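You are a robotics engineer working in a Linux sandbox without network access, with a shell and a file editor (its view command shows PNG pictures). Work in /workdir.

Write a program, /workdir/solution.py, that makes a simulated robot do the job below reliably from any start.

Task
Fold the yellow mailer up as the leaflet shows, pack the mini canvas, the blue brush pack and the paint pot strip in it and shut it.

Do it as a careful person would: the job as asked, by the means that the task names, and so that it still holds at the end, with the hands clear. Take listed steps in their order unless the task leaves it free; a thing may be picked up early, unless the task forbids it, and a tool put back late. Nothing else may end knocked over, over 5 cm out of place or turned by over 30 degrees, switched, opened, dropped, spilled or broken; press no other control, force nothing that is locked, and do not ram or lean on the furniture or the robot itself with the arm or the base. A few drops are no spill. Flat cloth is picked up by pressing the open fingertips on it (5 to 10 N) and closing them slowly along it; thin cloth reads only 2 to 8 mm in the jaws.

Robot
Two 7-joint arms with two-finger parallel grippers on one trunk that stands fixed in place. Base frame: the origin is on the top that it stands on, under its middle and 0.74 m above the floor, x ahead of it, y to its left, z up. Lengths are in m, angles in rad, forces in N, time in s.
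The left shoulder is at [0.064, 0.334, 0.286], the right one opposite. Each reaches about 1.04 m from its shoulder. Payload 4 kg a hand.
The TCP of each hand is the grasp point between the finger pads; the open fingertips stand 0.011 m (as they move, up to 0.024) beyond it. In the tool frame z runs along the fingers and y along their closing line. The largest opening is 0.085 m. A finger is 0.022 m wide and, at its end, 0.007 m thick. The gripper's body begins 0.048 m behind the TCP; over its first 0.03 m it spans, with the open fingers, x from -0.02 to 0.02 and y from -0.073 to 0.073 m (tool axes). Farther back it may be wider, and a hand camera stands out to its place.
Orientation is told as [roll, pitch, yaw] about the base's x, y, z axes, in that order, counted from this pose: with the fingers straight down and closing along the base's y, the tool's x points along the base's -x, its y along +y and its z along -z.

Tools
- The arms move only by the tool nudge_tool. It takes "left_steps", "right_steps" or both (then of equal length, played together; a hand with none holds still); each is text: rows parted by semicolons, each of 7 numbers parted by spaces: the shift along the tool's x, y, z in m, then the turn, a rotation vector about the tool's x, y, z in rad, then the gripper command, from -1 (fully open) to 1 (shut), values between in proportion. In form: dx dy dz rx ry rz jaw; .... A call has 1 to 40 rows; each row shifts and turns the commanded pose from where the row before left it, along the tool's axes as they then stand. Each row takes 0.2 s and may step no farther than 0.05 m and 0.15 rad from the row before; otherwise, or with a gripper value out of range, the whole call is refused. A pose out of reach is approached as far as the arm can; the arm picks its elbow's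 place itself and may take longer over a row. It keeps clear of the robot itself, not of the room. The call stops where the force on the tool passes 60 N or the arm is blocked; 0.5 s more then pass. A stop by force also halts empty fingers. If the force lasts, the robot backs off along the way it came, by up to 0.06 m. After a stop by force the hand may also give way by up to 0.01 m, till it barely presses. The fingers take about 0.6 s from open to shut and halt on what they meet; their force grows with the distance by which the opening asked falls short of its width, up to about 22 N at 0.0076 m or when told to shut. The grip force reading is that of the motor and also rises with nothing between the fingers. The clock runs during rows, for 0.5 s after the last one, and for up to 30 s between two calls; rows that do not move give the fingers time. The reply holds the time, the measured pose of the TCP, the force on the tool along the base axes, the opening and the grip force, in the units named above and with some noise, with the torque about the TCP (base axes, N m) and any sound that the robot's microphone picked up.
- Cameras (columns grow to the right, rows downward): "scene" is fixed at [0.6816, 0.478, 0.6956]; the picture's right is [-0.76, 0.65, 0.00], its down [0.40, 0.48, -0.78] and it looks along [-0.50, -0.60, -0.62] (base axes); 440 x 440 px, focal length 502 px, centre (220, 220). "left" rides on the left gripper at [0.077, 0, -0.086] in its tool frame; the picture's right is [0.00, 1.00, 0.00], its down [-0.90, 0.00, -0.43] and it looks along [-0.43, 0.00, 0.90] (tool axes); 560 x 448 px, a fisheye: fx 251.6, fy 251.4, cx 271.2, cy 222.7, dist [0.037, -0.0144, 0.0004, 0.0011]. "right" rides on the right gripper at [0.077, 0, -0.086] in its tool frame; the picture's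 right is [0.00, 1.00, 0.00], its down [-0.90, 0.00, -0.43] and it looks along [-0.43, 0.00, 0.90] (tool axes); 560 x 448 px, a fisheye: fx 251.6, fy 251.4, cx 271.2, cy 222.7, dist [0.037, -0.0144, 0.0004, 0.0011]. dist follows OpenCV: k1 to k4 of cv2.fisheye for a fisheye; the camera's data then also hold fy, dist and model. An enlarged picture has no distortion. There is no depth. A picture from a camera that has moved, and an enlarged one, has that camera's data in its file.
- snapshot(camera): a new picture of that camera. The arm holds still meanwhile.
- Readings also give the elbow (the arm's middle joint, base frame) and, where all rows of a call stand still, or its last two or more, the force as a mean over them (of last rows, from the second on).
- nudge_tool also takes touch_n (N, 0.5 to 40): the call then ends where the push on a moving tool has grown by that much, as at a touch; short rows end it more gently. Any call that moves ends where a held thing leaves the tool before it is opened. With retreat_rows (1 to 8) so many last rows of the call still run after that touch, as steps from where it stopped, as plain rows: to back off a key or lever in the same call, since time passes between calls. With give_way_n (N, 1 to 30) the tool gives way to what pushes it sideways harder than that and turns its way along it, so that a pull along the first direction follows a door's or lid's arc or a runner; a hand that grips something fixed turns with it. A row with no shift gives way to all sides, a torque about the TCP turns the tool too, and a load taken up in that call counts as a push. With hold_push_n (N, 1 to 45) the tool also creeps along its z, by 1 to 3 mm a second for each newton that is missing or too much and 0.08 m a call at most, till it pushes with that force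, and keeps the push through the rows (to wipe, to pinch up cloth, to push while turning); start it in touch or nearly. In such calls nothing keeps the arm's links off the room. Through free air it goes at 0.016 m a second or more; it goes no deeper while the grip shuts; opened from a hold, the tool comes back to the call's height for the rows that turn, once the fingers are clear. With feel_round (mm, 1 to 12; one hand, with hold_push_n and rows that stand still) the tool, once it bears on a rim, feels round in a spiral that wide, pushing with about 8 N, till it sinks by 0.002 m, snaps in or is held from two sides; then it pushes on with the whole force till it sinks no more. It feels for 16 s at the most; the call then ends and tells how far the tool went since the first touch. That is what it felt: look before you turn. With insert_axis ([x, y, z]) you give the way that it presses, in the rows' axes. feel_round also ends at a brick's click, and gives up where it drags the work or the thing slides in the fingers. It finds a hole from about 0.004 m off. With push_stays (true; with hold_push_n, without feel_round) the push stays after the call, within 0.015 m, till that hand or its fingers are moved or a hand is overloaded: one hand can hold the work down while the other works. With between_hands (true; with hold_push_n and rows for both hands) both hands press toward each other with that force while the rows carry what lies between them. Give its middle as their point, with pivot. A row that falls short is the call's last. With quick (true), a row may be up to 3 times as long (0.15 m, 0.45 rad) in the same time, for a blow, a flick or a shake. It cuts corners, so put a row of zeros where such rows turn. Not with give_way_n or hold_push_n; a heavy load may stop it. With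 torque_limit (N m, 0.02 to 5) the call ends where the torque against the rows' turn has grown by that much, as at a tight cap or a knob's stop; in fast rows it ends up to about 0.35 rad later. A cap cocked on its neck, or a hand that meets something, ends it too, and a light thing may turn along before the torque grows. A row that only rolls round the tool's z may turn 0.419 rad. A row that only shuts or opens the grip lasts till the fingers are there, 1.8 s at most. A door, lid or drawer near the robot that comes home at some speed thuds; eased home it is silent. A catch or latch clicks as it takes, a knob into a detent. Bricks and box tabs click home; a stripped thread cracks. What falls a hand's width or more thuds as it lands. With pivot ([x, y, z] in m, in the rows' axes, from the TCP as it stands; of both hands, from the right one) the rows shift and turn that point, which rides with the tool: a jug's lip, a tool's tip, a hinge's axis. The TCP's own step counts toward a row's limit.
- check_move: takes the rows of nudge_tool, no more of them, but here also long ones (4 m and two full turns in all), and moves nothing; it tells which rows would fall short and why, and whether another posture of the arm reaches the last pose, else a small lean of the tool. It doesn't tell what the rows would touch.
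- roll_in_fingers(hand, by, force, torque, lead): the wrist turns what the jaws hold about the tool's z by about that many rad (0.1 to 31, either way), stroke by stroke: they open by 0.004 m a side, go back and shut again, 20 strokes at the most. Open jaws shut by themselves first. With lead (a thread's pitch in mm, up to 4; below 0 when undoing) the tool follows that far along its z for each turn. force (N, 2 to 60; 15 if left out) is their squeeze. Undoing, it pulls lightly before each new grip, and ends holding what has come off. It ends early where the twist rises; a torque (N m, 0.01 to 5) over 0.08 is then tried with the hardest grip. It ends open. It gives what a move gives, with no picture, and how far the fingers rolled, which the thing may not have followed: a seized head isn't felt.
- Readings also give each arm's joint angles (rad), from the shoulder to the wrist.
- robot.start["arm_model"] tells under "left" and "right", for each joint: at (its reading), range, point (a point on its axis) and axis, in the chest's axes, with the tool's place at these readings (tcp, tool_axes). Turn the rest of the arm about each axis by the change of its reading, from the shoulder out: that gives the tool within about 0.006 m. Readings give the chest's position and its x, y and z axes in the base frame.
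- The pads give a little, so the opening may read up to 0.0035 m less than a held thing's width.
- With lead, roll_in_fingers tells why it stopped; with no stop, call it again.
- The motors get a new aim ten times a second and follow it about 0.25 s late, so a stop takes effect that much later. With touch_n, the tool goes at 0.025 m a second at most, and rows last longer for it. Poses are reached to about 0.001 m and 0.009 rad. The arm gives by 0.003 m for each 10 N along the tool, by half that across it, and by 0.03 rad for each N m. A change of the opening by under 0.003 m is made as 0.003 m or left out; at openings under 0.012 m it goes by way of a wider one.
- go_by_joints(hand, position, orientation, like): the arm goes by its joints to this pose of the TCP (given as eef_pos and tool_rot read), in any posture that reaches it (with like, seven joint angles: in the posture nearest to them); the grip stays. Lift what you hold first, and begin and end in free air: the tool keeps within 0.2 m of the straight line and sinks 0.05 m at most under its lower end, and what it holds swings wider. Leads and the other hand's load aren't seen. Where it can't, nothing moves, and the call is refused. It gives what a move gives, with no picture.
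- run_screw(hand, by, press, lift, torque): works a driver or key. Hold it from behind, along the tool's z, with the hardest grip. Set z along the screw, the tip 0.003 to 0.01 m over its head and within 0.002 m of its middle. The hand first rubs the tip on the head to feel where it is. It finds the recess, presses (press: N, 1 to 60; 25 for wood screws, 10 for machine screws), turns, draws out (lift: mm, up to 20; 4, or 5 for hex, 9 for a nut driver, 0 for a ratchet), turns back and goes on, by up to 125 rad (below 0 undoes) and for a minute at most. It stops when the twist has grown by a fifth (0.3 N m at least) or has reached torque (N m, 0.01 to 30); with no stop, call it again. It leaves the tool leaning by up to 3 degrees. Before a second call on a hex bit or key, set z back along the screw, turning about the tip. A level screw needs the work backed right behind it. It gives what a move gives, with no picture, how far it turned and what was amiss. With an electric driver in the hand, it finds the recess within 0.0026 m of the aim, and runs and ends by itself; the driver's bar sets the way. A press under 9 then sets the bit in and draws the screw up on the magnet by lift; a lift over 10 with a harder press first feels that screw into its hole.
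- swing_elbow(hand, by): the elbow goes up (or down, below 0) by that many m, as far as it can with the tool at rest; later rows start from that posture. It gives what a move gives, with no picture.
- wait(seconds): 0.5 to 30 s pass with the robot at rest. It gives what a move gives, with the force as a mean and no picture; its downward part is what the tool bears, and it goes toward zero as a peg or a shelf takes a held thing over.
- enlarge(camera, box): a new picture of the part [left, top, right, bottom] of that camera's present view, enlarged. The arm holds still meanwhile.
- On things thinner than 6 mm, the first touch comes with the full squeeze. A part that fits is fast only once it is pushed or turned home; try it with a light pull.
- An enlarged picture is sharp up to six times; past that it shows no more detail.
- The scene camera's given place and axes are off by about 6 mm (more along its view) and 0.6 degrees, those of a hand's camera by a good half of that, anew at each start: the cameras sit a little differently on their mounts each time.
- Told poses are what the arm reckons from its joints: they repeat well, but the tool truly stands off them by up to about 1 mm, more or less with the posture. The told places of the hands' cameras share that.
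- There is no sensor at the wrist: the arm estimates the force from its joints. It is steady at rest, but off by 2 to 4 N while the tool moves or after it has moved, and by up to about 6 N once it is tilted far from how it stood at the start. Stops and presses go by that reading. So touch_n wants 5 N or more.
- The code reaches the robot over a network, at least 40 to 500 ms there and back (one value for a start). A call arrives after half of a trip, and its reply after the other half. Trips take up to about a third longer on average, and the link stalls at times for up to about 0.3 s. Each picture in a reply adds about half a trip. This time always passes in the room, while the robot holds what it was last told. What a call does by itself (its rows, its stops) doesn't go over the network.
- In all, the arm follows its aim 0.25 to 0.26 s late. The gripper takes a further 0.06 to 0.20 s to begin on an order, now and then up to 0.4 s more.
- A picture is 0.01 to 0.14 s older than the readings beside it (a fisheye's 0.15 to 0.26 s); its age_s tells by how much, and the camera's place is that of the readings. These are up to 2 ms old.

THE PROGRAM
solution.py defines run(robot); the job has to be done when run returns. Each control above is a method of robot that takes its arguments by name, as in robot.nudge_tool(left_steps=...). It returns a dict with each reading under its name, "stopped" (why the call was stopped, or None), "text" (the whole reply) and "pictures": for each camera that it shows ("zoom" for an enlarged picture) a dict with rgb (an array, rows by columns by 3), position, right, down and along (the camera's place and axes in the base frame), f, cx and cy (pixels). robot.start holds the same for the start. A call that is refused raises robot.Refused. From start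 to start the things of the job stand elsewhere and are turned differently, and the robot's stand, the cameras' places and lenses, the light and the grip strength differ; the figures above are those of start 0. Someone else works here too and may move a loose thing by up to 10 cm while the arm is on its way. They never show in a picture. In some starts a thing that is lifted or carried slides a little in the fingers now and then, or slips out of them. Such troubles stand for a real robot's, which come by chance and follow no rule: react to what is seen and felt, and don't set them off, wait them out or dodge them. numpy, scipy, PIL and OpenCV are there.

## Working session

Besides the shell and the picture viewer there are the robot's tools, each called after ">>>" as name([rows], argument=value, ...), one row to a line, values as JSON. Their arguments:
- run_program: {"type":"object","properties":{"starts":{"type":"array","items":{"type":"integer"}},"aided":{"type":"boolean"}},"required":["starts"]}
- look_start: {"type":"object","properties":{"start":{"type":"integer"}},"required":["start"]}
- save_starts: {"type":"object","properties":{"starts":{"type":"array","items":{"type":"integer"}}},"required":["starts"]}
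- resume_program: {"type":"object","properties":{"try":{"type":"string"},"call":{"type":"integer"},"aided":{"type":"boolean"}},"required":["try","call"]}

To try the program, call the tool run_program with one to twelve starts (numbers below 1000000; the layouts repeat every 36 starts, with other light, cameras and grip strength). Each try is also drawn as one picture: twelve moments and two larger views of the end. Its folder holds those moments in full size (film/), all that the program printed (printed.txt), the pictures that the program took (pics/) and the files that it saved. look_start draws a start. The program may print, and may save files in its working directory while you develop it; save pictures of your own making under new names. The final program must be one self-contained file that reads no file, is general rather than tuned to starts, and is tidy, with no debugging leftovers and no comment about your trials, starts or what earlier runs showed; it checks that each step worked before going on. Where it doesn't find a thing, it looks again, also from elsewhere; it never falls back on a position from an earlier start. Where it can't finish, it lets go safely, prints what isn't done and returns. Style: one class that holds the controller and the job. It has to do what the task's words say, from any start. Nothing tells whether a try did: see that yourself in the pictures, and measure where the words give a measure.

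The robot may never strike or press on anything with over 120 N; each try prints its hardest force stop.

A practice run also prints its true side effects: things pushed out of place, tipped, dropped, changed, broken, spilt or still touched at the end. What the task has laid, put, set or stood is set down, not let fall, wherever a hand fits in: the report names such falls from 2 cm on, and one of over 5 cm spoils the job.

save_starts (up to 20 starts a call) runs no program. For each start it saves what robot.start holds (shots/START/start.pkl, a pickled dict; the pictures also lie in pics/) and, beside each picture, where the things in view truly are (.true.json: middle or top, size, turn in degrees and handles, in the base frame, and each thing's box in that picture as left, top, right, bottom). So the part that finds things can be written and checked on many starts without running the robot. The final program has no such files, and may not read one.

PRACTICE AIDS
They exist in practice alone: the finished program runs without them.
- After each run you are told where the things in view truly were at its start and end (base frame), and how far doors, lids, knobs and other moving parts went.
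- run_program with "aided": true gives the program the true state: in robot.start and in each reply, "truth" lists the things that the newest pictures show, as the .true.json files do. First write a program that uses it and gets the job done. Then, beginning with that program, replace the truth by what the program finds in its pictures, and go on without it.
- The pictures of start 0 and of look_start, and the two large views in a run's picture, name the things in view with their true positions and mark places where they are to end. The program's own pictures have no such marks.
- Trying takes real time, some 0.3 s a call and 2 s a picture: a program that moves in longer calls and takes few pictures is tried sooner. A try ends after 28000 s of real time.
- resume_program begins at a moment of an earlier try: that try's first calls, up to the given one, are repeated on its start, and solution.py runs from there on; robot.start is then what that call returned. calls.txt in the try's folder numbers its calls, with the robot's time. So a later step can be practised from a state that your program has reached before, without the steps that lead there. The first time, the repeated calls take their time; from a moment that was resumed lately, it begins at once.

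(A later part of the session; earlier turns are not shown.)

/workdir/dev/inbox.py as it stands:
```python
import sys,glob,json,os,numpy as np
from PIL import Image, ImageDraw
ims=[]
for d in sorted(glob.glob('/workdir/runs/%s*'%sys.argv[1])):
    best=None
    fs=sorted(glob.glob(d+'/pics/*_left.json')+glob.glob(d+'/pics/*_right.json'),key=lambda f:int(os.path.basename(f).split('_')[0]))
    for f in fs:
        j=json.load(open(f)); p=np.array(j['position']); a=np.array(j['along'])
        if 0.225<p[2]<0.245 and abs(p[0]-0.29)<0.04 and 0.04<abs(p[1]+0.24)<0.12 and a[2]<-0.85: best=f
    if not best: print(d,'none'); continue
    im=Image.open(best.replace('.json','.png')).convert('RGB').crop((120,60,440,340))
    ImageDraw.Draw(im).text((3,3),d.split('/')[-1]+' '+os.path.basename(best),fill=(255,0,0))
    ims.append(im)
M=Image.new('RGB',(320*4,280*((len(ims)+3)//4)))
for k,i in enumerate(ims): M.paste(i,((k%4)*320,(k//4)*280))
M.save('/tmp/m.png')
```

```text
truly, parts that move: yellow mailer right back ear turns from 90 (shut) to 0 (open) degrees: 0 at the start, 0 to 162.2 on the way, 89.6 at the end; yellow mailer right lid wing turns from 90 (shut) to 0 (open) degrees: 0 at the start, 0 to 169.8 on the way, 97.5 at the end; yellow mailer right wall top turns from 90 (shut) to 0 (open) degrees: 0 at the start, 0 to 88.3 on the way, 86.7 at the end; yellow mailer right outer wall turns from 90 (shut) to 0 (open) degrees: -0 at the start, -0 to 90.5 on the way, 89.7 at the end; yellow mailer right inner wall turns from 90 (shut) to 0 (open) degrees: 0 at the start, 0 to 125.2 on the way, 92.7 at the end; yellow mailer lid turns from 90 (shut) to 0 (open) degrees: -0 at the start, -53.7 to 91.1 on the way, 91.1 at the end; yellow mailer back wall turns from 90 (shut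) to 0 (open) degrees: -0 at the start, -0.3 to 91 on the way, 91 at the end; yellow mailer tuck flap turns from 90 (shut) to 0 (open) degrees: -0 at the start, -0 to 110.8 on the way, 88.5 at the end

start 520: the program ran to its end; ended at 1109 s after 563 calls; force stops 0; side effects: none; picture: runs/087_start520/film.png
truly, at the start (base frame, m): yellow mailer middle [0.281, -0.274, 0.002], turned 65.0 degrees; mini canvas middle [0.209, 0.064, 0.008], turned 8.0 degrees; yellow mailer inside top [0.277, -0.272, 0.003], turned 65.0 degrees; blue brush pack middle [0.273, -0.678, 0.008], turned -42.0 degrees; paint pot strip middle [0.365, 0.2, 0.009], turned 38.0 degrees; yellow mailer left front ear middle [0.318, -0.433, 0.002], turned to -0.0 degrees (shut 90.0, open 0.0); yellow mailer right inner wall middle [0.373, -0.072, 0.002], turned to 0.0 degrees (shut 90.0, open 0.0); yellow mailer right wall top middle [0.357, -0.108, 0.002], turned to 0.0 degrees (shut 90.0, open 0.0); yellow mailer right front ear middle [0.426, -0.198, 0.002], turned to -0.0 degrees (shut 90.0, open 0.0); yellow mailer right outer wall middle [0.34, -0.146, 0.002], turned to -0.0 degrees (shut 90.0, open 0.0); yellow mailer front wall middle [0.373, -0.316, 0.002], turned to 0.0 degrees (shut 90.0, open 0.0); yellow mailer right back ear middle [0.243, -0.115, 0.002], turned to 0.0 degrees (shut 90.0, open 0.0); yellow mailer left outer wall middle [0.222, -0.402, 0.002], turned to -0.0 degrees (shut 90.0, open 0.0); yellow mailer left wall top middle [0.205, -0.439, 0.002], turned to 0.0 degrees (shut 90.0, open 0.0); yellow mailer left inner wall middle [0.188, -0.476, 0.002], turned to 0.0 degrees (shut 90.0, open 0.0); yellow mailer right lid wing middle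 [0.148, -0.08, 0.002], turned to 0.0 degrees (shut 90.0, open 0.0)
truly, at the end (base frame, m): yellow mailer right wall top middle [0.292, -0.141, 0.077], turned to 88.3 degrees (shut 90.0, open 0.0); yellow mailer left wall top middle [0.295, -0.341, 0.077], turned to 88.5 degrees (shut 90.0, open 0.0); yellow mailer right outer wall middle [0.292, -0.138, 0.039], turned to 89.6 degrees (shut 90.0, open 0.0); yellow mailer left outer wall middle [0.295, -0.345, 0.039], turned to 89.6 degrees (shut 90.0, open 0.0); yellow mailer right inner wall middle [0.292, -0.145, 0.04], turned to 91.1 degrees (shut 90.0, open 0.0); yellow mailer right lid wing middle [0.291, -0.153, 0.046], turned to 98.4 degrees (shut 90.0, open 0.0); yellow mailer left inner wall middle [0.295, -0.338, 0.04], turned to 91.0 degrees (shut 90.0, open 0.0); yellow mailer left lid wing middle [0.294, -0.329, 0.046], turned to 98.3 degrees (shut 90.0, open 0.0); yellow mailer lid middle [0.293, -0.241, 0.074], turned to 91.1 degrees (shut 90.0, open 0.0); yellow mailer front wall middle [0.358, -0.24, 0.039], turned to 89.3 degrees (shut 90.0, open 0.0)
truly, parts that move: yellow mailer left front ear turns from 90 (shut) to 0 (open) degrees: -0 at the start, -27.8 to 156.9 on the way, 89.6 at the end; yellow mailer right inner wall turns from 90 (shut) to 0 (open) degrees: 0 at the start, 0 to 124.1 on the way, 91.1 at the end; yellow mailer right wall top turns from 90 (shut) to 0 (open) degrees: 0 at the start, 0 to 89.9 on the way, 88.3 at the end; yellow mailer right front ear turns from 90 (shut) to 0 (open) degrees: -0 at the start, -27.8 to 156.1 on the way, 89.6 at the end; yellow mailer right outer wall turns from 90 (shut) to 0 (open) degrees: -0 at the start, -0.1 to 90.4 on the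 way, 89.6 at the end; yellow mailer front wall turns from 90 (shut) to 0 (open) degrees: 0 at the start, 0 to 146.6 on the way, 89.3 at the end; yellow mailer right back ear turns from 90 (shut) to 0 (open) degrees: 0 at the start, 0 to 164.7 on the way, 89.6 at the end; yellow mailer left outer wall turns from 90 (shut) to 0 (open) degrees: -0 at the start, -0 to 90.4 on the way, 89.6 at the end

start 521: the program ran to its end; ended at 1250 s after 674 calls; force stops 0; side effects: none; picture: runs/087_start521/film.png
truly, at the start (base frame, m): yellow mailer middle [0.233, 0.075, 0.002], turned -102.0 degrees; mini canvas middle [0.311, -0.285, 0.008], turned -124.0 degrees; yellow mailer inside top [0.237, 0.075, 0.003], turned -102.0 degrees; blue brush pack middle [0.171, 0.428, 0.008], turned -88.0 degrees; paint pot strip middle [0.04, -0.167, 0.009], turned -41.0 degrees; leaflet middle [0.5, 0.453, 0.133], turned -92.0 degrees; yellow mailer right lid wing middle [0.406, -0.083, 0.002], turned to 0.0 degrees (shut 90.0, open 0.0); yellow mailer lid middle [0.43, 0.035, 0.002], turned to -0.0 degrees (shut 90.0, open 0.0); yellow mailer right back ear middle [0.305, -0.071, 0.002], turned to 0.0 degrees (shut 90.0, open 0.0); yellow mailer tuck flap middle [0.525, 0.016, 0.002], turned to -0.0 degrees (shut 90.0, open 0.0); yellow mailer back wall middle [0.333, 0.055, 0.002], turned to -0.0 degrees (shut 90.0, open 0.0); yellow mailer right outer wall middle [0.205, -0.063, 0.002], turned to -0.0 degrees (shut 90.0, open 0.0); yellow mailer right wall top middle [0.196, -0.103, 0.002], turned to 0.0 degrees (shut 90.0, open 0.0); yellow mailer right inner wall middle [0.188, -0.142, 0.002], turned to 0.0 degrees (shut 90.0, open 0.0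); yellow mailer left lid wing middle [0.455, 0.153, 0.002], turned to 0.0 degrees (shut 90.0, open 0.0); yellow mailer left inner wall middle [0.277, 0.293, 0.002], turned to 0.0 degrees (shut 90.0, open 0.0)
truly, at the end (base frame, m): yellow mailer right wall top middle [0.294, -0.142, 0.077], turned to 88.6 degrees (shut 90.0, open 0.0); yellow mailer left wall top middle [0.291, -0.342, 0.077], turned to 89.0 degrees (shut 90.0, open 0.0); yellow mailer right outer wall middle [0.294, -0.139, 0.039], turned to 89.6 degrees (shut 90.0, open 0.0); yellow mailer left outer wall middle [0.291, -0.346, 0.039], turned to 89.6 degrees (shut 90.0, open 0.0); yellow mailer right inner wall middle [0.294, -0.146, 0.04], turned to 90.8 degrees (shut 90.0, open 0.0); yellow mailer right lid wing middle [0.293, -0.154, 0.046], turned to 98.0 degrees (shut 90.0, open 0.0); yellow mailer left lid wing middle [0.29, -0.331, 0.046], turned to 95.6 degrees (shut 90.0, open 0.0); yellow mailer left inner wall middle [0.291, -0.338, 0.04], turned to 90.4 degrees (shut 90.0, open 0.0); yellow mailer left back ear middle [0.257, -0.342, 0.037], turned to 89.6 degrees (shut 90.0, open 0.0); yellow mailer lid middle [0.292, -0.242, 0.074], turned to 91.2 degrees (shut 90.0, open 0.0); yellow mailer front wall middle [0.357, -0.243, 0.039], turned to 89.4 degrees (shut 90.0, open 0.0); leaflet middle [0.463, -0.87, 0.133], turned -90.0 degrees; yellow mailer back wall middle [0.229, -0.241, 0.039], turned to 91.0 degrees (shut 90.0, open 0.0)
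truly, parts that move: yellow mailer right lid wing turns from 90 (shut) to 0 (open) degrees: 0 at the start, 0 to 170.9 on the way, 98 at the end; yellow mailer lid turns from 90 (shut) to 0 (open) degrees: -0 at the start, -54.2 to 91.2 on the way, 91.2 at the end; yellow mailer right back ear turns from 90 (shut) to 0 (open) degrees: 0 at the start, 0 to 165.7 on the way, 89.6 at the end; yellow mailer tuck flap turns from 90 (shut) to 0 (open) degrees: -0 at the start, -0.2 to 111.5 on the way, 88.5 at the end; yellow mailer back wall turns from 90 (shut) to 0 (open) degrees: -0 at the start, -0.5 to 91 on the way, 91 at the end; yellow mailer right outer wall turns from 90 (shut) to 0 (open) degrees: -0 at the start, -0 to 90.4 on the way, 89.6 at the end; yellow mailer right wall top turns from 90 (shut) to 0 (open) degrees: 0 at the start, 0 to 90.1 on the way, 88.6 at the end; yellow mailer right inner wall turns from 90 (shut) to 0 (open) degrees: 0 at the start, 0 to 125.4 on the way, 90.8 at the end

start 522: the program ran to its end; ended at 1089 s after 534 calls; force stops 0; side effects: none; picture: runs/087_start522/film.png
truly, at the start (base frame, m): yellow mailer middle [0.214, -0.145, 0.002], turned 100.0 degrees; mini canvas middle [0.014, 0.2, 0.008], turned -51.0 degrees; yellow mailer inside top [0.21, -0.145, 0.003], turned 100.0 degrees; blue brush pack middle [0.266, -0.554, 0.008], turned 155.0 degrees; paint pot strip middle [0.281, 0.181, 0.009], turned 167.0 degrees; yellow mailer front wall middle [0.314, -0.127, 0.002], turned to 0.0 degrees (shut 90.0, open 0.0); yellow mailer right front ear middle [0.291, -0.001, 0.002], turned to -0.0 degrees (shut 90.0, open 0.0); yellow mailer left front ear middle [0.335, -0.255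, 0.002], turned to -0.0 degrees (shut 90.0, open 0.0); yellow mailer left inner wall middle [0.252, -0.363, 0.002], turned to 0.0 degrees (shut 90.0, open 0.0); yellow mailer left wall top middle [0.245, -0.324, 0.002], turned to 0.0 degrees (shut 90.0, open 0.0)
truly, at the end (base frame, m): yellow mailer middle [0.294, -0.241, 0.002], turned 91.0 degrees; yellow mailer left wall top middle [0.296, -0.341, 0.077], turned to 88.8 degrees (shut 90.0, open 0.0); yellow mailer right wall top middle [0.292, -0.14, 0.077], turned to 87.8 degrees (shut 90.0, open 0.0); yellow mailer left outer wall middle [0.296, -0.344, 0.039], turned to 89.6 degrees (shut 90.0, open 0.0); yellow mailer right outer wall middle [0.292, -0.137, 0.039], turned to 89.6 degrees (shut 90.0, open 0.0); yellow mailer left inner wall middle [0.296, -0.337, 0.04], turned to 90.7 degrees (shut 90.0, open 0.0); yellow mailer left lid wing middle [0.295, -0.329, 0.046], turned to 97.6 degrees (shut 90.0, open 0.0); yellow mailer right lid wing middle [0.291, -0.152, 0.046], turned to 97.1 degrees (shut 90.0, open 0.0); yellow mailer right inner wall middle [0.292, -0.144, 0.04], turned to 91.6 degrees (shut 90.0, open 0.0); yellow mailer lid middle [0.294, -0.241, 0.074], turned to 91.1 degrees (shut 90.0, open 0.0); yellow mailer front wall middle [0.358, -0.239, 0.039], turned to 89.3 degrees (shut 90.0, open 0.0); yellow mailer tuck flap middle [0.355, -0.239, 0.038], turned to 88.6 degrees (shut 90.0, open 0.0); yellow mailer back wall middle [0.231, -0.242, 0.039], turned to 91.0 degrees (shut 90.0, open 0.0)
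truly, parts that move: yellow mailer front wall turns from 90 (shut) to 0 (open) degrees: 0 at the start, 0 to 145.9 on the way, 89.3 at the end; yellow mailer right front ear turns from 90 (shut) to 0 (open) degrees: -0 at the start, -25.7 to 153.7 on the way, 89.6 at the end; yellow mailer left front ear turns from 90 (shut) to 0 (open) degrees: -0 at the start, -25.7 to 155.4 on the way, 89.6 at the end; yellow mailer left inner wall turns from 90 (shut) to 0 (open) degrees: 0 at the start, 0 to 124.2 on the way, 90.7 at the end; yellow mailer left wall top turns from 90 (shut) to 0 (open) degrees: 0 at the start, 0 to 90.8 on the way, 88.8 at the end; yellow mailer left outer wall turns from 90 (shut) to 0 (open) degrees: -0 at the start, -0 to 90.4 on the way, 89.6 at the end; yellow mailer left back ear turns from 90 (shut) to 0 (open) degrees: 0 at the start, 0 to 164.4 on the way, 89.6 at the end; yellow mailer right inner wall turns from 90 (shut) to 0 (open) degrees: 0 at the start, 0 to 122.7 on the way, 91.6 at the end

start 523: the program ran to its end; ended at 981 s after 496 calls; force stops 0; side effects: none; picture: runs/087_start523/film.png
truly, at the start (base frame, m): yellow mailer middle [0.353, -0.167, 0.002], turned 97.0 degrees; mini canvas middle [0.088, 0.072, 0.008], turned -94.0 degrees; yellow mailer inside top [0.349, -0.168, 0.003], turned 97.0 degrees; blue brush pack middle [0.246, -0.636, 0.008], turned -137.0 degrees; paint pot strip middle [0.355, 0.215, 0.009], turned 149.0 degrees; yellow mailer right outer wall middle [0.336, -0.027, 0.002], turned to -0.0 degrees (shut 90.0, open 0.0); yellow mailer right wall top middle [0.331, 0.013, 0.002], turned to 0.0 degrees (shut 90.0, open 0.0); yellow mailer right front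 ear middle [0.437, -0.027, 0.002], turned to -0.0 degrees (shut 90.0, open 0.0); yellow mailer right inner wall middle [0.327, 0.053, 0.002], turned to 0.0 degrees (shut 90.0, open 0.0); yellow mailer right back ear middle [0.238, -0.051, 0.002], turned to 0.0 degrees (shut 90.0, open 0.0); yellow mailer front wall middle [0.454, -0.155, 0.002], turned to 0.0 degrees (shut 90.0, open 0.0); yellow mailer back wall middle [0.252, -0.179, 0.002], turned to -0.0 degrees (shut 90.0, open 0.0); yellow mailer right lid wing middle [0.138, -0.072, 0.002], turned to 0.0 degrees (shut 90.0, open 0.0); yellow mailer left front ear middle [0.468, -0.283, 0.002], turned to -0.0 degrees (shut 90.0, open 0.0); yellow mailer lid middle [0.153, -0.191, 0.002], turned to -0.0 degrees (shut 90.0, open 0.0); yellow mailer left outer wall middle [0.37, -0.307, 0.002], turned to -0.0 degrees (shut 90.0, open 0.0)
truly, at the end (base frame, m): yellow mailer middle [0.295, -0.241, 0.002], turned 90.0 degrees; yellow mailer right wall top middle [0.294, -0.141, 0.077], turned to 87.8 degrees (shut 90.0, open 0.0); yellow mailer left wall top middle [0.295, -0.341, 0.077], turned to 88.5 degrees (shut 90.0, open 0.0); yellow mailer left front ear middle [0.331, -0.341, 0.038], turned to 89.6 degrees (shut 90.0, open 0.0); yellow mailer right outer wall middle [0.294, -0.138, 0.039], turned to 89.7 degrees (shut 90.0, open 0.0); yellow mailer left outer wall middle [0.295, -0.345, 0.039], turned to 89.6 degrees (shut 90.0, open 0.0); yellow mailer right lid wing middle [0.293, -0.153, 0.046], turned to 97.2 degrees (shut 90.0, open 0.0); yellow mailer right inner wall middle [0.294, -0.145, 0.04], turned to 91.6 degrees (shut 90.0, open 0.0); yellow mailer left lid wing middle [0.294, -0.33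, 0.046], turned to 97.1 degrees (shut 90.0, open 0.0); yellow mailer left inner wall middle [0.295, -0.338, 0.04], turned to 90.9 degrees (shut 90.0, open 0.0); yellow mailer lid middle [0.295, -0.241, 0.074], turned to 91.2 degrees (shut 90.0, open 0.0); yellow mailer front wall middle [0.359, -0.241, 0.039], turned to 89.4 degrees (shut 90.0, open 0.0); yellow mailer tuck flap middle [0.356, -0.241, 0.038], turned to 88.5 degrees (shut 90.0, open 0.0); leaflet middle [0.017, -0.617, 0.133], turned 94.0 degrees; yellow mailer back wall middle [0.231, -0.241, 0.039], turned to 90.9 degrees (shut 90.0, open 0.0)
truly, parts that move: yellow mailer right outer wall turns from 90 (shut) to 0 (open) degrees: -0 at the start, -0 to 90.4 on the way, 89.7 at the end; yellow mailer right wall top turns from 90 (shut) to 0 (open) degrees: 0 at the start, 0 to 89.3 on the way, 87.8 at the end; yellow mailer right front ear turns from 90 (shut) to 0 (open) degrees: -0 at the start, -26.3 to 156.1 on the way, 89.7 at the end; yellow mailer right inner wall turns from 90 (shut) to 0 (open) degrees: 0 at the start, 0 to 124.2 on the way, 91.6 at the end; yellow mailer right back ear turns from 90 (shut) to 0 (open) degrees: 0 at the start, 0 to 162.9 on the way, 89.6 at the end; yellow mailer front wall turns from 90 (shut) to 0 (open) degrees: 0 at the start, 0 to 146.1 on the way, 89.4 at the end; yellow mailer back wall turns from 90 (shut) to 0 (open) degrees: -0 at the start, -0 to 91 on the way, 90.9 at the end; yellow mailer right lid wing turns from 90 (shut) to 0 (open) degrees: 0 at the start, 0 to 169.2 on the way, 97.2 at the end

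start 524: the program ran to its end; ended at 970 s after 523 calls; force stops 0; side effects: none; picture: runs/087_start524/film.png
truly, at the start (base frame, m): yellow mailer middle [0.211, -0.254, 0.002], turned 107.0 degrees; mini canvas middle [0.254, 0.013, 0.008], turned 117.0 degrees; yellow mailer inside top [0.207, -0.255, 0.003], turned 107.0 degrees; blue brush pack middle [0.214, -0.649, 0.008], turned 41.0 degrees; paint pot strip middle [0.298, 0.125, 0.009], turned 19.0 degrees; yellow mailer left inner wall middle [0.275, -0.466, 0.002], turned to 0.0 degrees (shut 90.0, open 0.0); yellow mailer left front ear middle [0.344, -0.348, 0.002], turned to -0.0 degrees (shut 90.0, open 0.0); yellow mailer left wall top middle [0.263, -0.428, 0.002], turned to 0.0 degrees (shut 90.0, open 0.0); yellow mailer left outer wall middle [0.251, -0.389, 0.002], turned to -0.0 degrees (shut 90.0, open 0.0); yellow mailer right front ear middle [0.269, -0.101, 0.002], turned to -0.0 degrees (shut 90.0, open 0.0); yellow mailer front wall middle [0.308, -0.225, 0.002], turned to 0.0 degrees (shut 90.0, open 0.0); yellow mailer left back ear middle [0.152, -0.406, 0.002], turned to 0.0 degrees (shut 90.0, open 0.0); yellow mailer right outer wall middle [0.17, -0.119, 0.002], turned to -0.0 degrees (shut 90.0, open 0.0); yellow mailer right wall top middle [0.158, -0.08, 0.002], turned to 0.0 degrees (shut 90.0, open 0.0); yellow mailer right inner wall middle [0.146, -0.041, 0.002], turned to 0.0 degrees (shut 90.0, open 0.0); yellow mailer back wall middle [0.113, -0.283, 0.002], turned to -0.0 degrees (shut 90.0, open 0.0)
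truly, at the end (base frame, m): yellow mailer middle [0.292, -0.24, 0.002], turned 90.0 degrees; yellow mailer left wall top middle [0.293, -0.34, 0.077], turned to 88.9 degrees (shut 90.0, open 0.0); yellow mailer right wall top middle [0.292, -0.14, 0.077], turned to 87.8 degrees (shut 90.0, open 0.0); yellow mailer left outer wall middle [0.293, -0.344, 0.039], turned to 89.6 degrees (shut 90.0, open 0.0); yellow mailer right outer wall middle [0.292, -0.136, 0.039], turned to 89.6 degrees (shut 90.0, open 0.0); yellow mailer left lid wing middle [0.291, -0.329, 0.046], turned to 96.9 degrees (shut 90.0, open 0.0); yellow mailer left inner wall middle [0.293, -0.336, 0.04], turned to 90.6 degrees (shut 90.0, open 0.0); yellow mailer right lid wing middle [0.291, -0.152, 0.046], turned to 97.3 degrees (shut 90.0, open 0.0); yellow mailer right inner wall middle [0.292, -0.144, 0.04], turned to 91.6 degrees (shut 90.0, open 0.0); yellow mailer lid middle [0.292, -0.24, 0.074], turned to 91.2 degrees (shut 90.0, open 0.0); yellow mailer front wall middle [0.357, -0.24, 0.039], turned to 89.4 degrees (shut 90.0, open 0.0); yellow mailer tuck flap middle [0.354, -0.24, 0.038], turned to 88.5 degrees (shut 90.0, open 0.0); yellow mailer back wall middle [0.229, -0.24, 0.039], turned to 91.0 degrees (shut 90.0, open 0.0)
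truly, parts that move: yellow mailer left inner wall turns from 90 (shut) to 0 (open) degrees: 0 at the start, 0 to 123.3 on the way, 90.6 at the end; yellow mailer left front ear turns from 90 (shut) to 0 (open) degrees: -0 at the start, -26.8 to 156.4 on the way, 89.6 at the end; yellow mailer left wall top turns from 90 (shut) to 0 (open) degrees: 0 at the start, 0 to 90.6 on the way, 88.9 at the end; yellow mailer left outer wall turns from 90 (shut) to 0 (open) degrees: -0 at the start, -0 to 90.4 on the way, 89.6 at the end; yellow mailer right front ear turns from 90 (shut) to 0 (open) degrees: -0 at the start, -26.8 to 156.7 on the way, 89.7 at the end; yellow mailer front wall turns from 90 (shut) to 0 (open) degrees: 0 at the start, 0 to 146.2 on the way, 89.4 at the end; yellow mailer left back ear turns from 90 (shut) to 0 (open) degrees: 0 at the start, 0 to 166.1 on the way, 89.6 at the end; yellow mailer right outer wall turns from 90 (shut) to 0 (open) degrees: -0 at the start, -0 to 90.4 on the way, 89.6 at the end

start 525: the program ran to its end; ended at 1630 s after 736 calls; force stops 0; side effects: none; picture: runs/087_start525/film.png
truly, at the start (base frame, m): yellow mailer middle [0.143, 0.145, 0.002], turned -83.0 degrees; mini canvas middle [0.243, -0.201, 0.008], turned -85.0 degrees; yellow mailer inside top [0.147, 0.145, 0.003], turned -83.0 degrees; blue brush pack middle [0.037, 0.636, 0.008], turned 31.0 degrees; paint pot strip middle [0.027, -0.145, 0.009], turned 134.0 degrees; yellow mailer right lid wing middle [0.358, 0.05, 0.002], turned to 0.0 degrees (shut 90.0, open 0.0); yellow mailer lid middle [0.343, 0.169, 0.002], turned to -0.0 degrees (shut 90.0, open 0.0); yellow mailer right back ear middle [0.258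, 0.029, 0.002], turned to 0.0 degrees (shut 90.0, open 0.0); leaflet middle [0.411, 0.619, 0.133], turned -100.0 degrees; yellow mailer tuck flap middle [0.439, 0.18, 0.002], turned to -0.0 degrees (shut 90.0, open 0.0); yellow mailer back wall middle [0.244, 0.157, 0.002], turned to -0.0 degrees (shut 90.0, open 0.0); yellow mailer right outer wall middle [0.16, 0.005, 0.002], turned to -0.0 degrees (shut 90.0, open 0.0); yellow mailer right wall top middle [0.165, -0.036, 0.002], turned to 0.0 degrees (shut 90.0, open 0.0); yellow mailer left lid wing middle [0.329, 0.288, 0.002], turned to 0.0 degrees (shut 90.0, open 0.0); yellow mailer right inner wall middle [0.17, -0.076, 0.002], turned to 0.0 degrees (shut 90.0, open 0.0); yellow mailer left back ear middle [0.227, 0.285, 0.002], turned to 0.0 degrees (shut 90.0, open 0.0)
truly, at the end (base frame, m): leaflet middle [0.413, -0.72, 0.133], turned -90.0 degrees; yellow mailer right wall top middle [0.297, -0.142, 0.077], turned to 88.8 degrees (shut 90.0, open 0.0); yellow mailer left wall top middle [0.293, -0.342, 0.077], turned to 89.0 degrees (shut 90.0, open 0.0); yellow mailer right outer wall middle [0.297, -0.139, 0.039], turned to 89.6 degrees (shut 90.0, open 0.0); yellow mailer left outer wall middle [0.293, -0.346, 0.039], turned to 89.6 degrees (shut 90.0, open 0.0); yellow mailer right inner wall middle [0.297, -0.146, 0.04], turned to 90.6 degrees (shut 90.0, open 0.0); yellow mailer right lid wing middle [0.296, -0.154, 0.046], turned to 98.1 degrees (shut 90.0, open 0.0); yellow mailer left inner wall middle [0.293, -0.339, 0.04], turned to 90.4 degrees (shut 90.0, open 0.0); yellow mailer left lid wing middle [0.292, -0.33, 0.046], turned to 98.6 degrees (shut 90.0, open 0.0); yellow mailer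 lid middle [0.294, -0.242, 0.074], turned to 91.2 degrees (shut 90.0, open 0.0); yellow mailer front wall middle [0.359, -0.244, 0.039], turned to 89.4 degrees (shut 90.0, open 0.0); yellow mailer tuck flap middle [0.356, -0.243, 0.038], turned to 88.4 degrees (shut 90.0, open 0.0); canvas ledge middle [0.094, -0.635, 0.011], turned -180.0 degrees; yellow mailer back wall middle [0.231, -0.241, 0.039], turned to 90.9 degrees (shut 90.0, open 0.0)
truly, parts that move: yellow mailer right lid wing turns from 90 (shut) to 0 (open) degrees: 0 at the start, 0 to 169.8 on the way, 98.1 at the end; yellow mailer lid turns from 90 (shut) to 0 (open) degrees: -0 at the start, -54.3 to 91.2 on the way, 91.2 at the end; yellow mailer right back ear turns from 90 (shut) to 0 (open) degrees: 0 at the start, 0 to 164.7 on the way, 89.6 at the end; yellow mailer tuck flap turns from 90 (shut) to 0 (open) degrees: -0 at the start, -0.3 to 111.7 on the way, 88.4 at the end; yellow mailer back wall turns from 90 (shut) to 0 (open) degrees: -0 at the start, -0 to 90.9 on the way, 90.9 at the end; yellow mailer right outer wall turns from 90 (shut) to 0 (open) degrees: -0 at the start, -0 to 90.4 on the way, 89.6 at the end; yellow mailer right wall top turns from 90 (shut) to 0 (open) degrees: 0 at the start, 0 to 90.4 on the way, 88.8 at the end; yellow mailer left lid wing turns from 90 (shut) to 0 (open) degrees: 0 at the start, 0 to 170.9 on the way, 98.6 at the end
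```

```bash
cd /workdir && cmp solution.py dev/v86/job.py && echo same && timeout 60 python dev/inbox.py 087; ls runs/087_start517 | head; cat runs/087_start517/printed.txt | tail -20
```

```text
same
/workdir/runs/087_start517 none
calls.txt
film
film.png
pics
printed.txt
solution.py
Trying again: the right hand fell short.
Trying again: the mini canvas could not be picked up.
Trying again: the mini canvas could not be picked up.
Trying again: the mini canvas could not be picked up.
Trying again: the mini canvas could not be picked up.
Trying again: the mini canvas could not be picked up.
Not done: packing the three things, shutting it (the mini canvas could not be packed).
```

View /tmp/m.png

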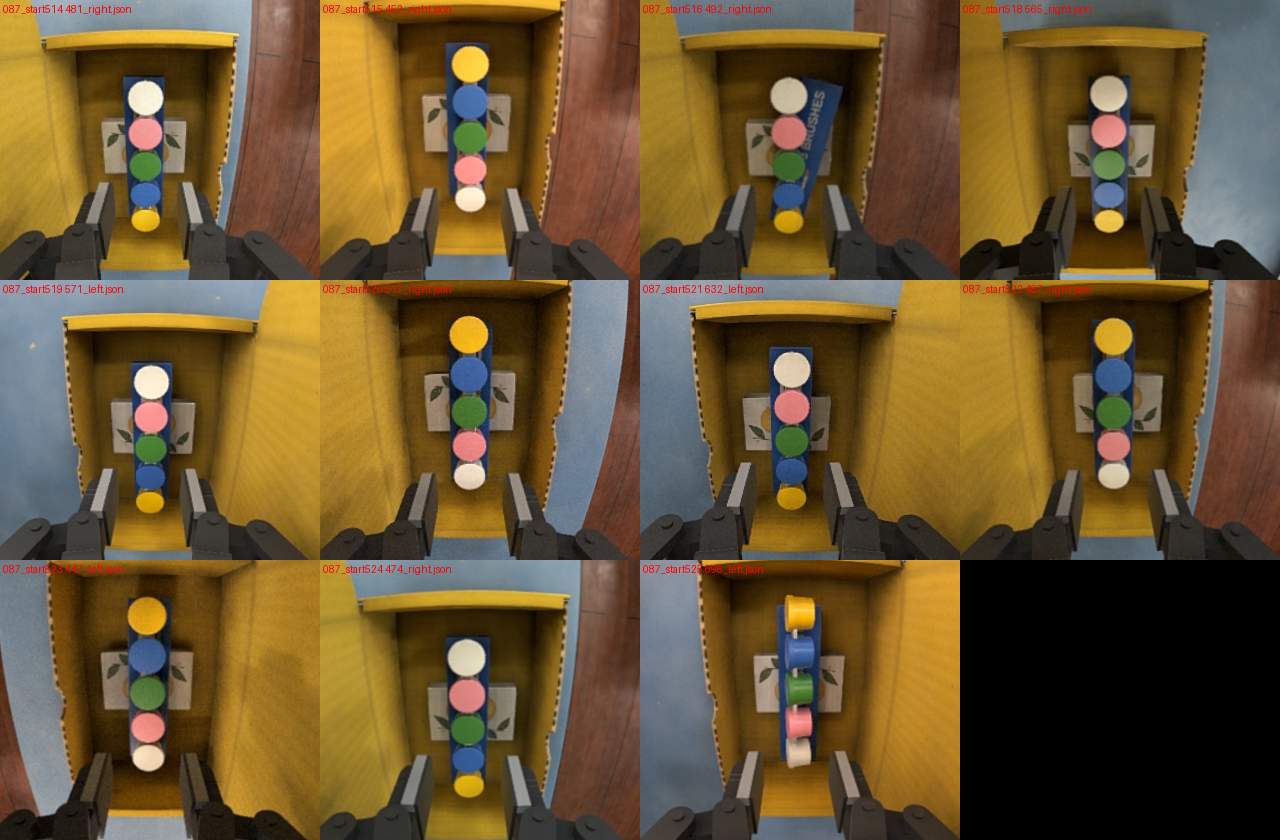

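View /workdir/runs/087_start517/film.png

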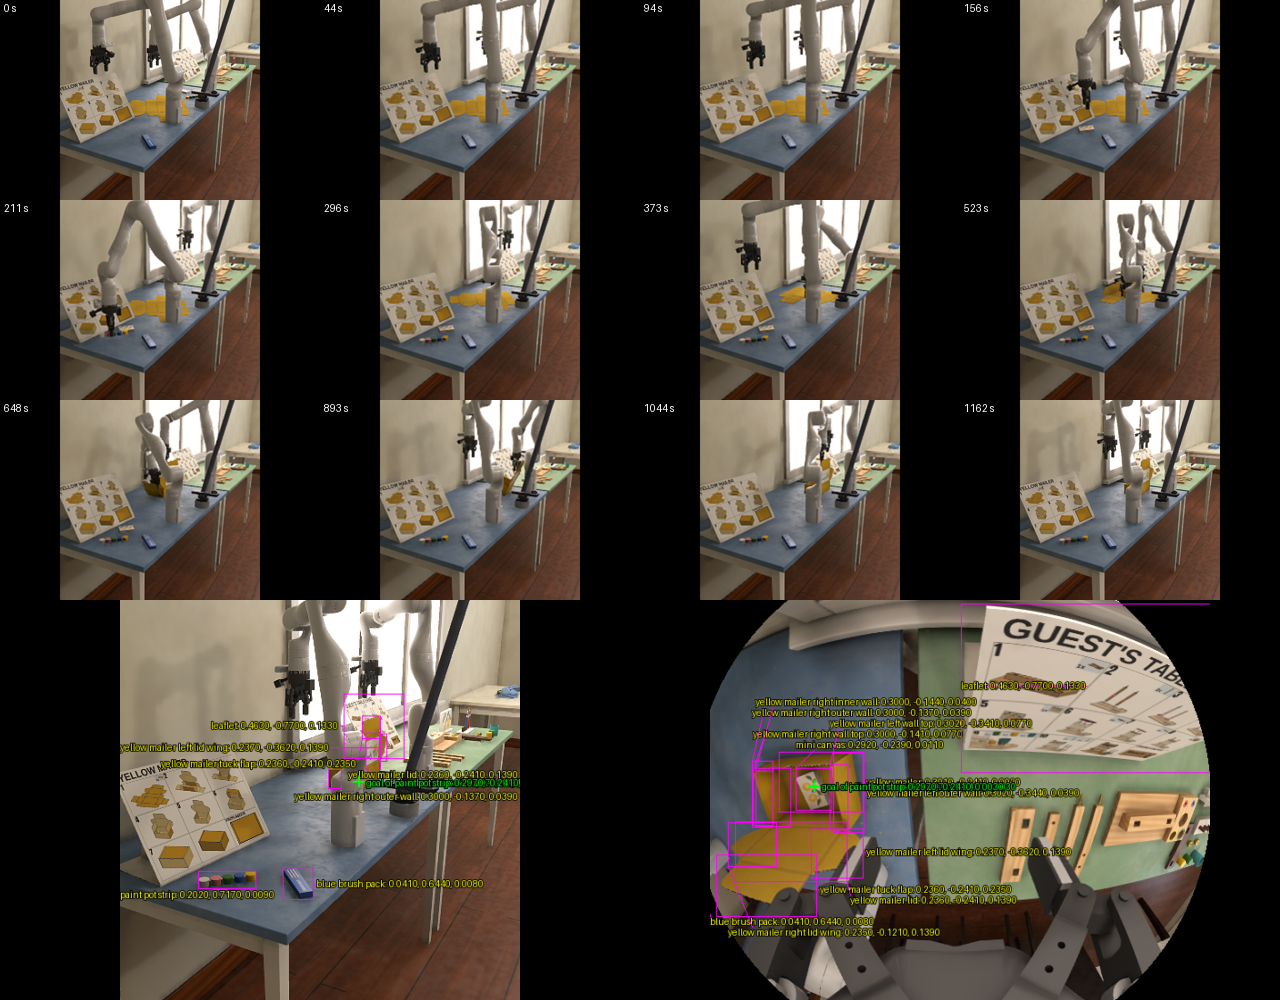

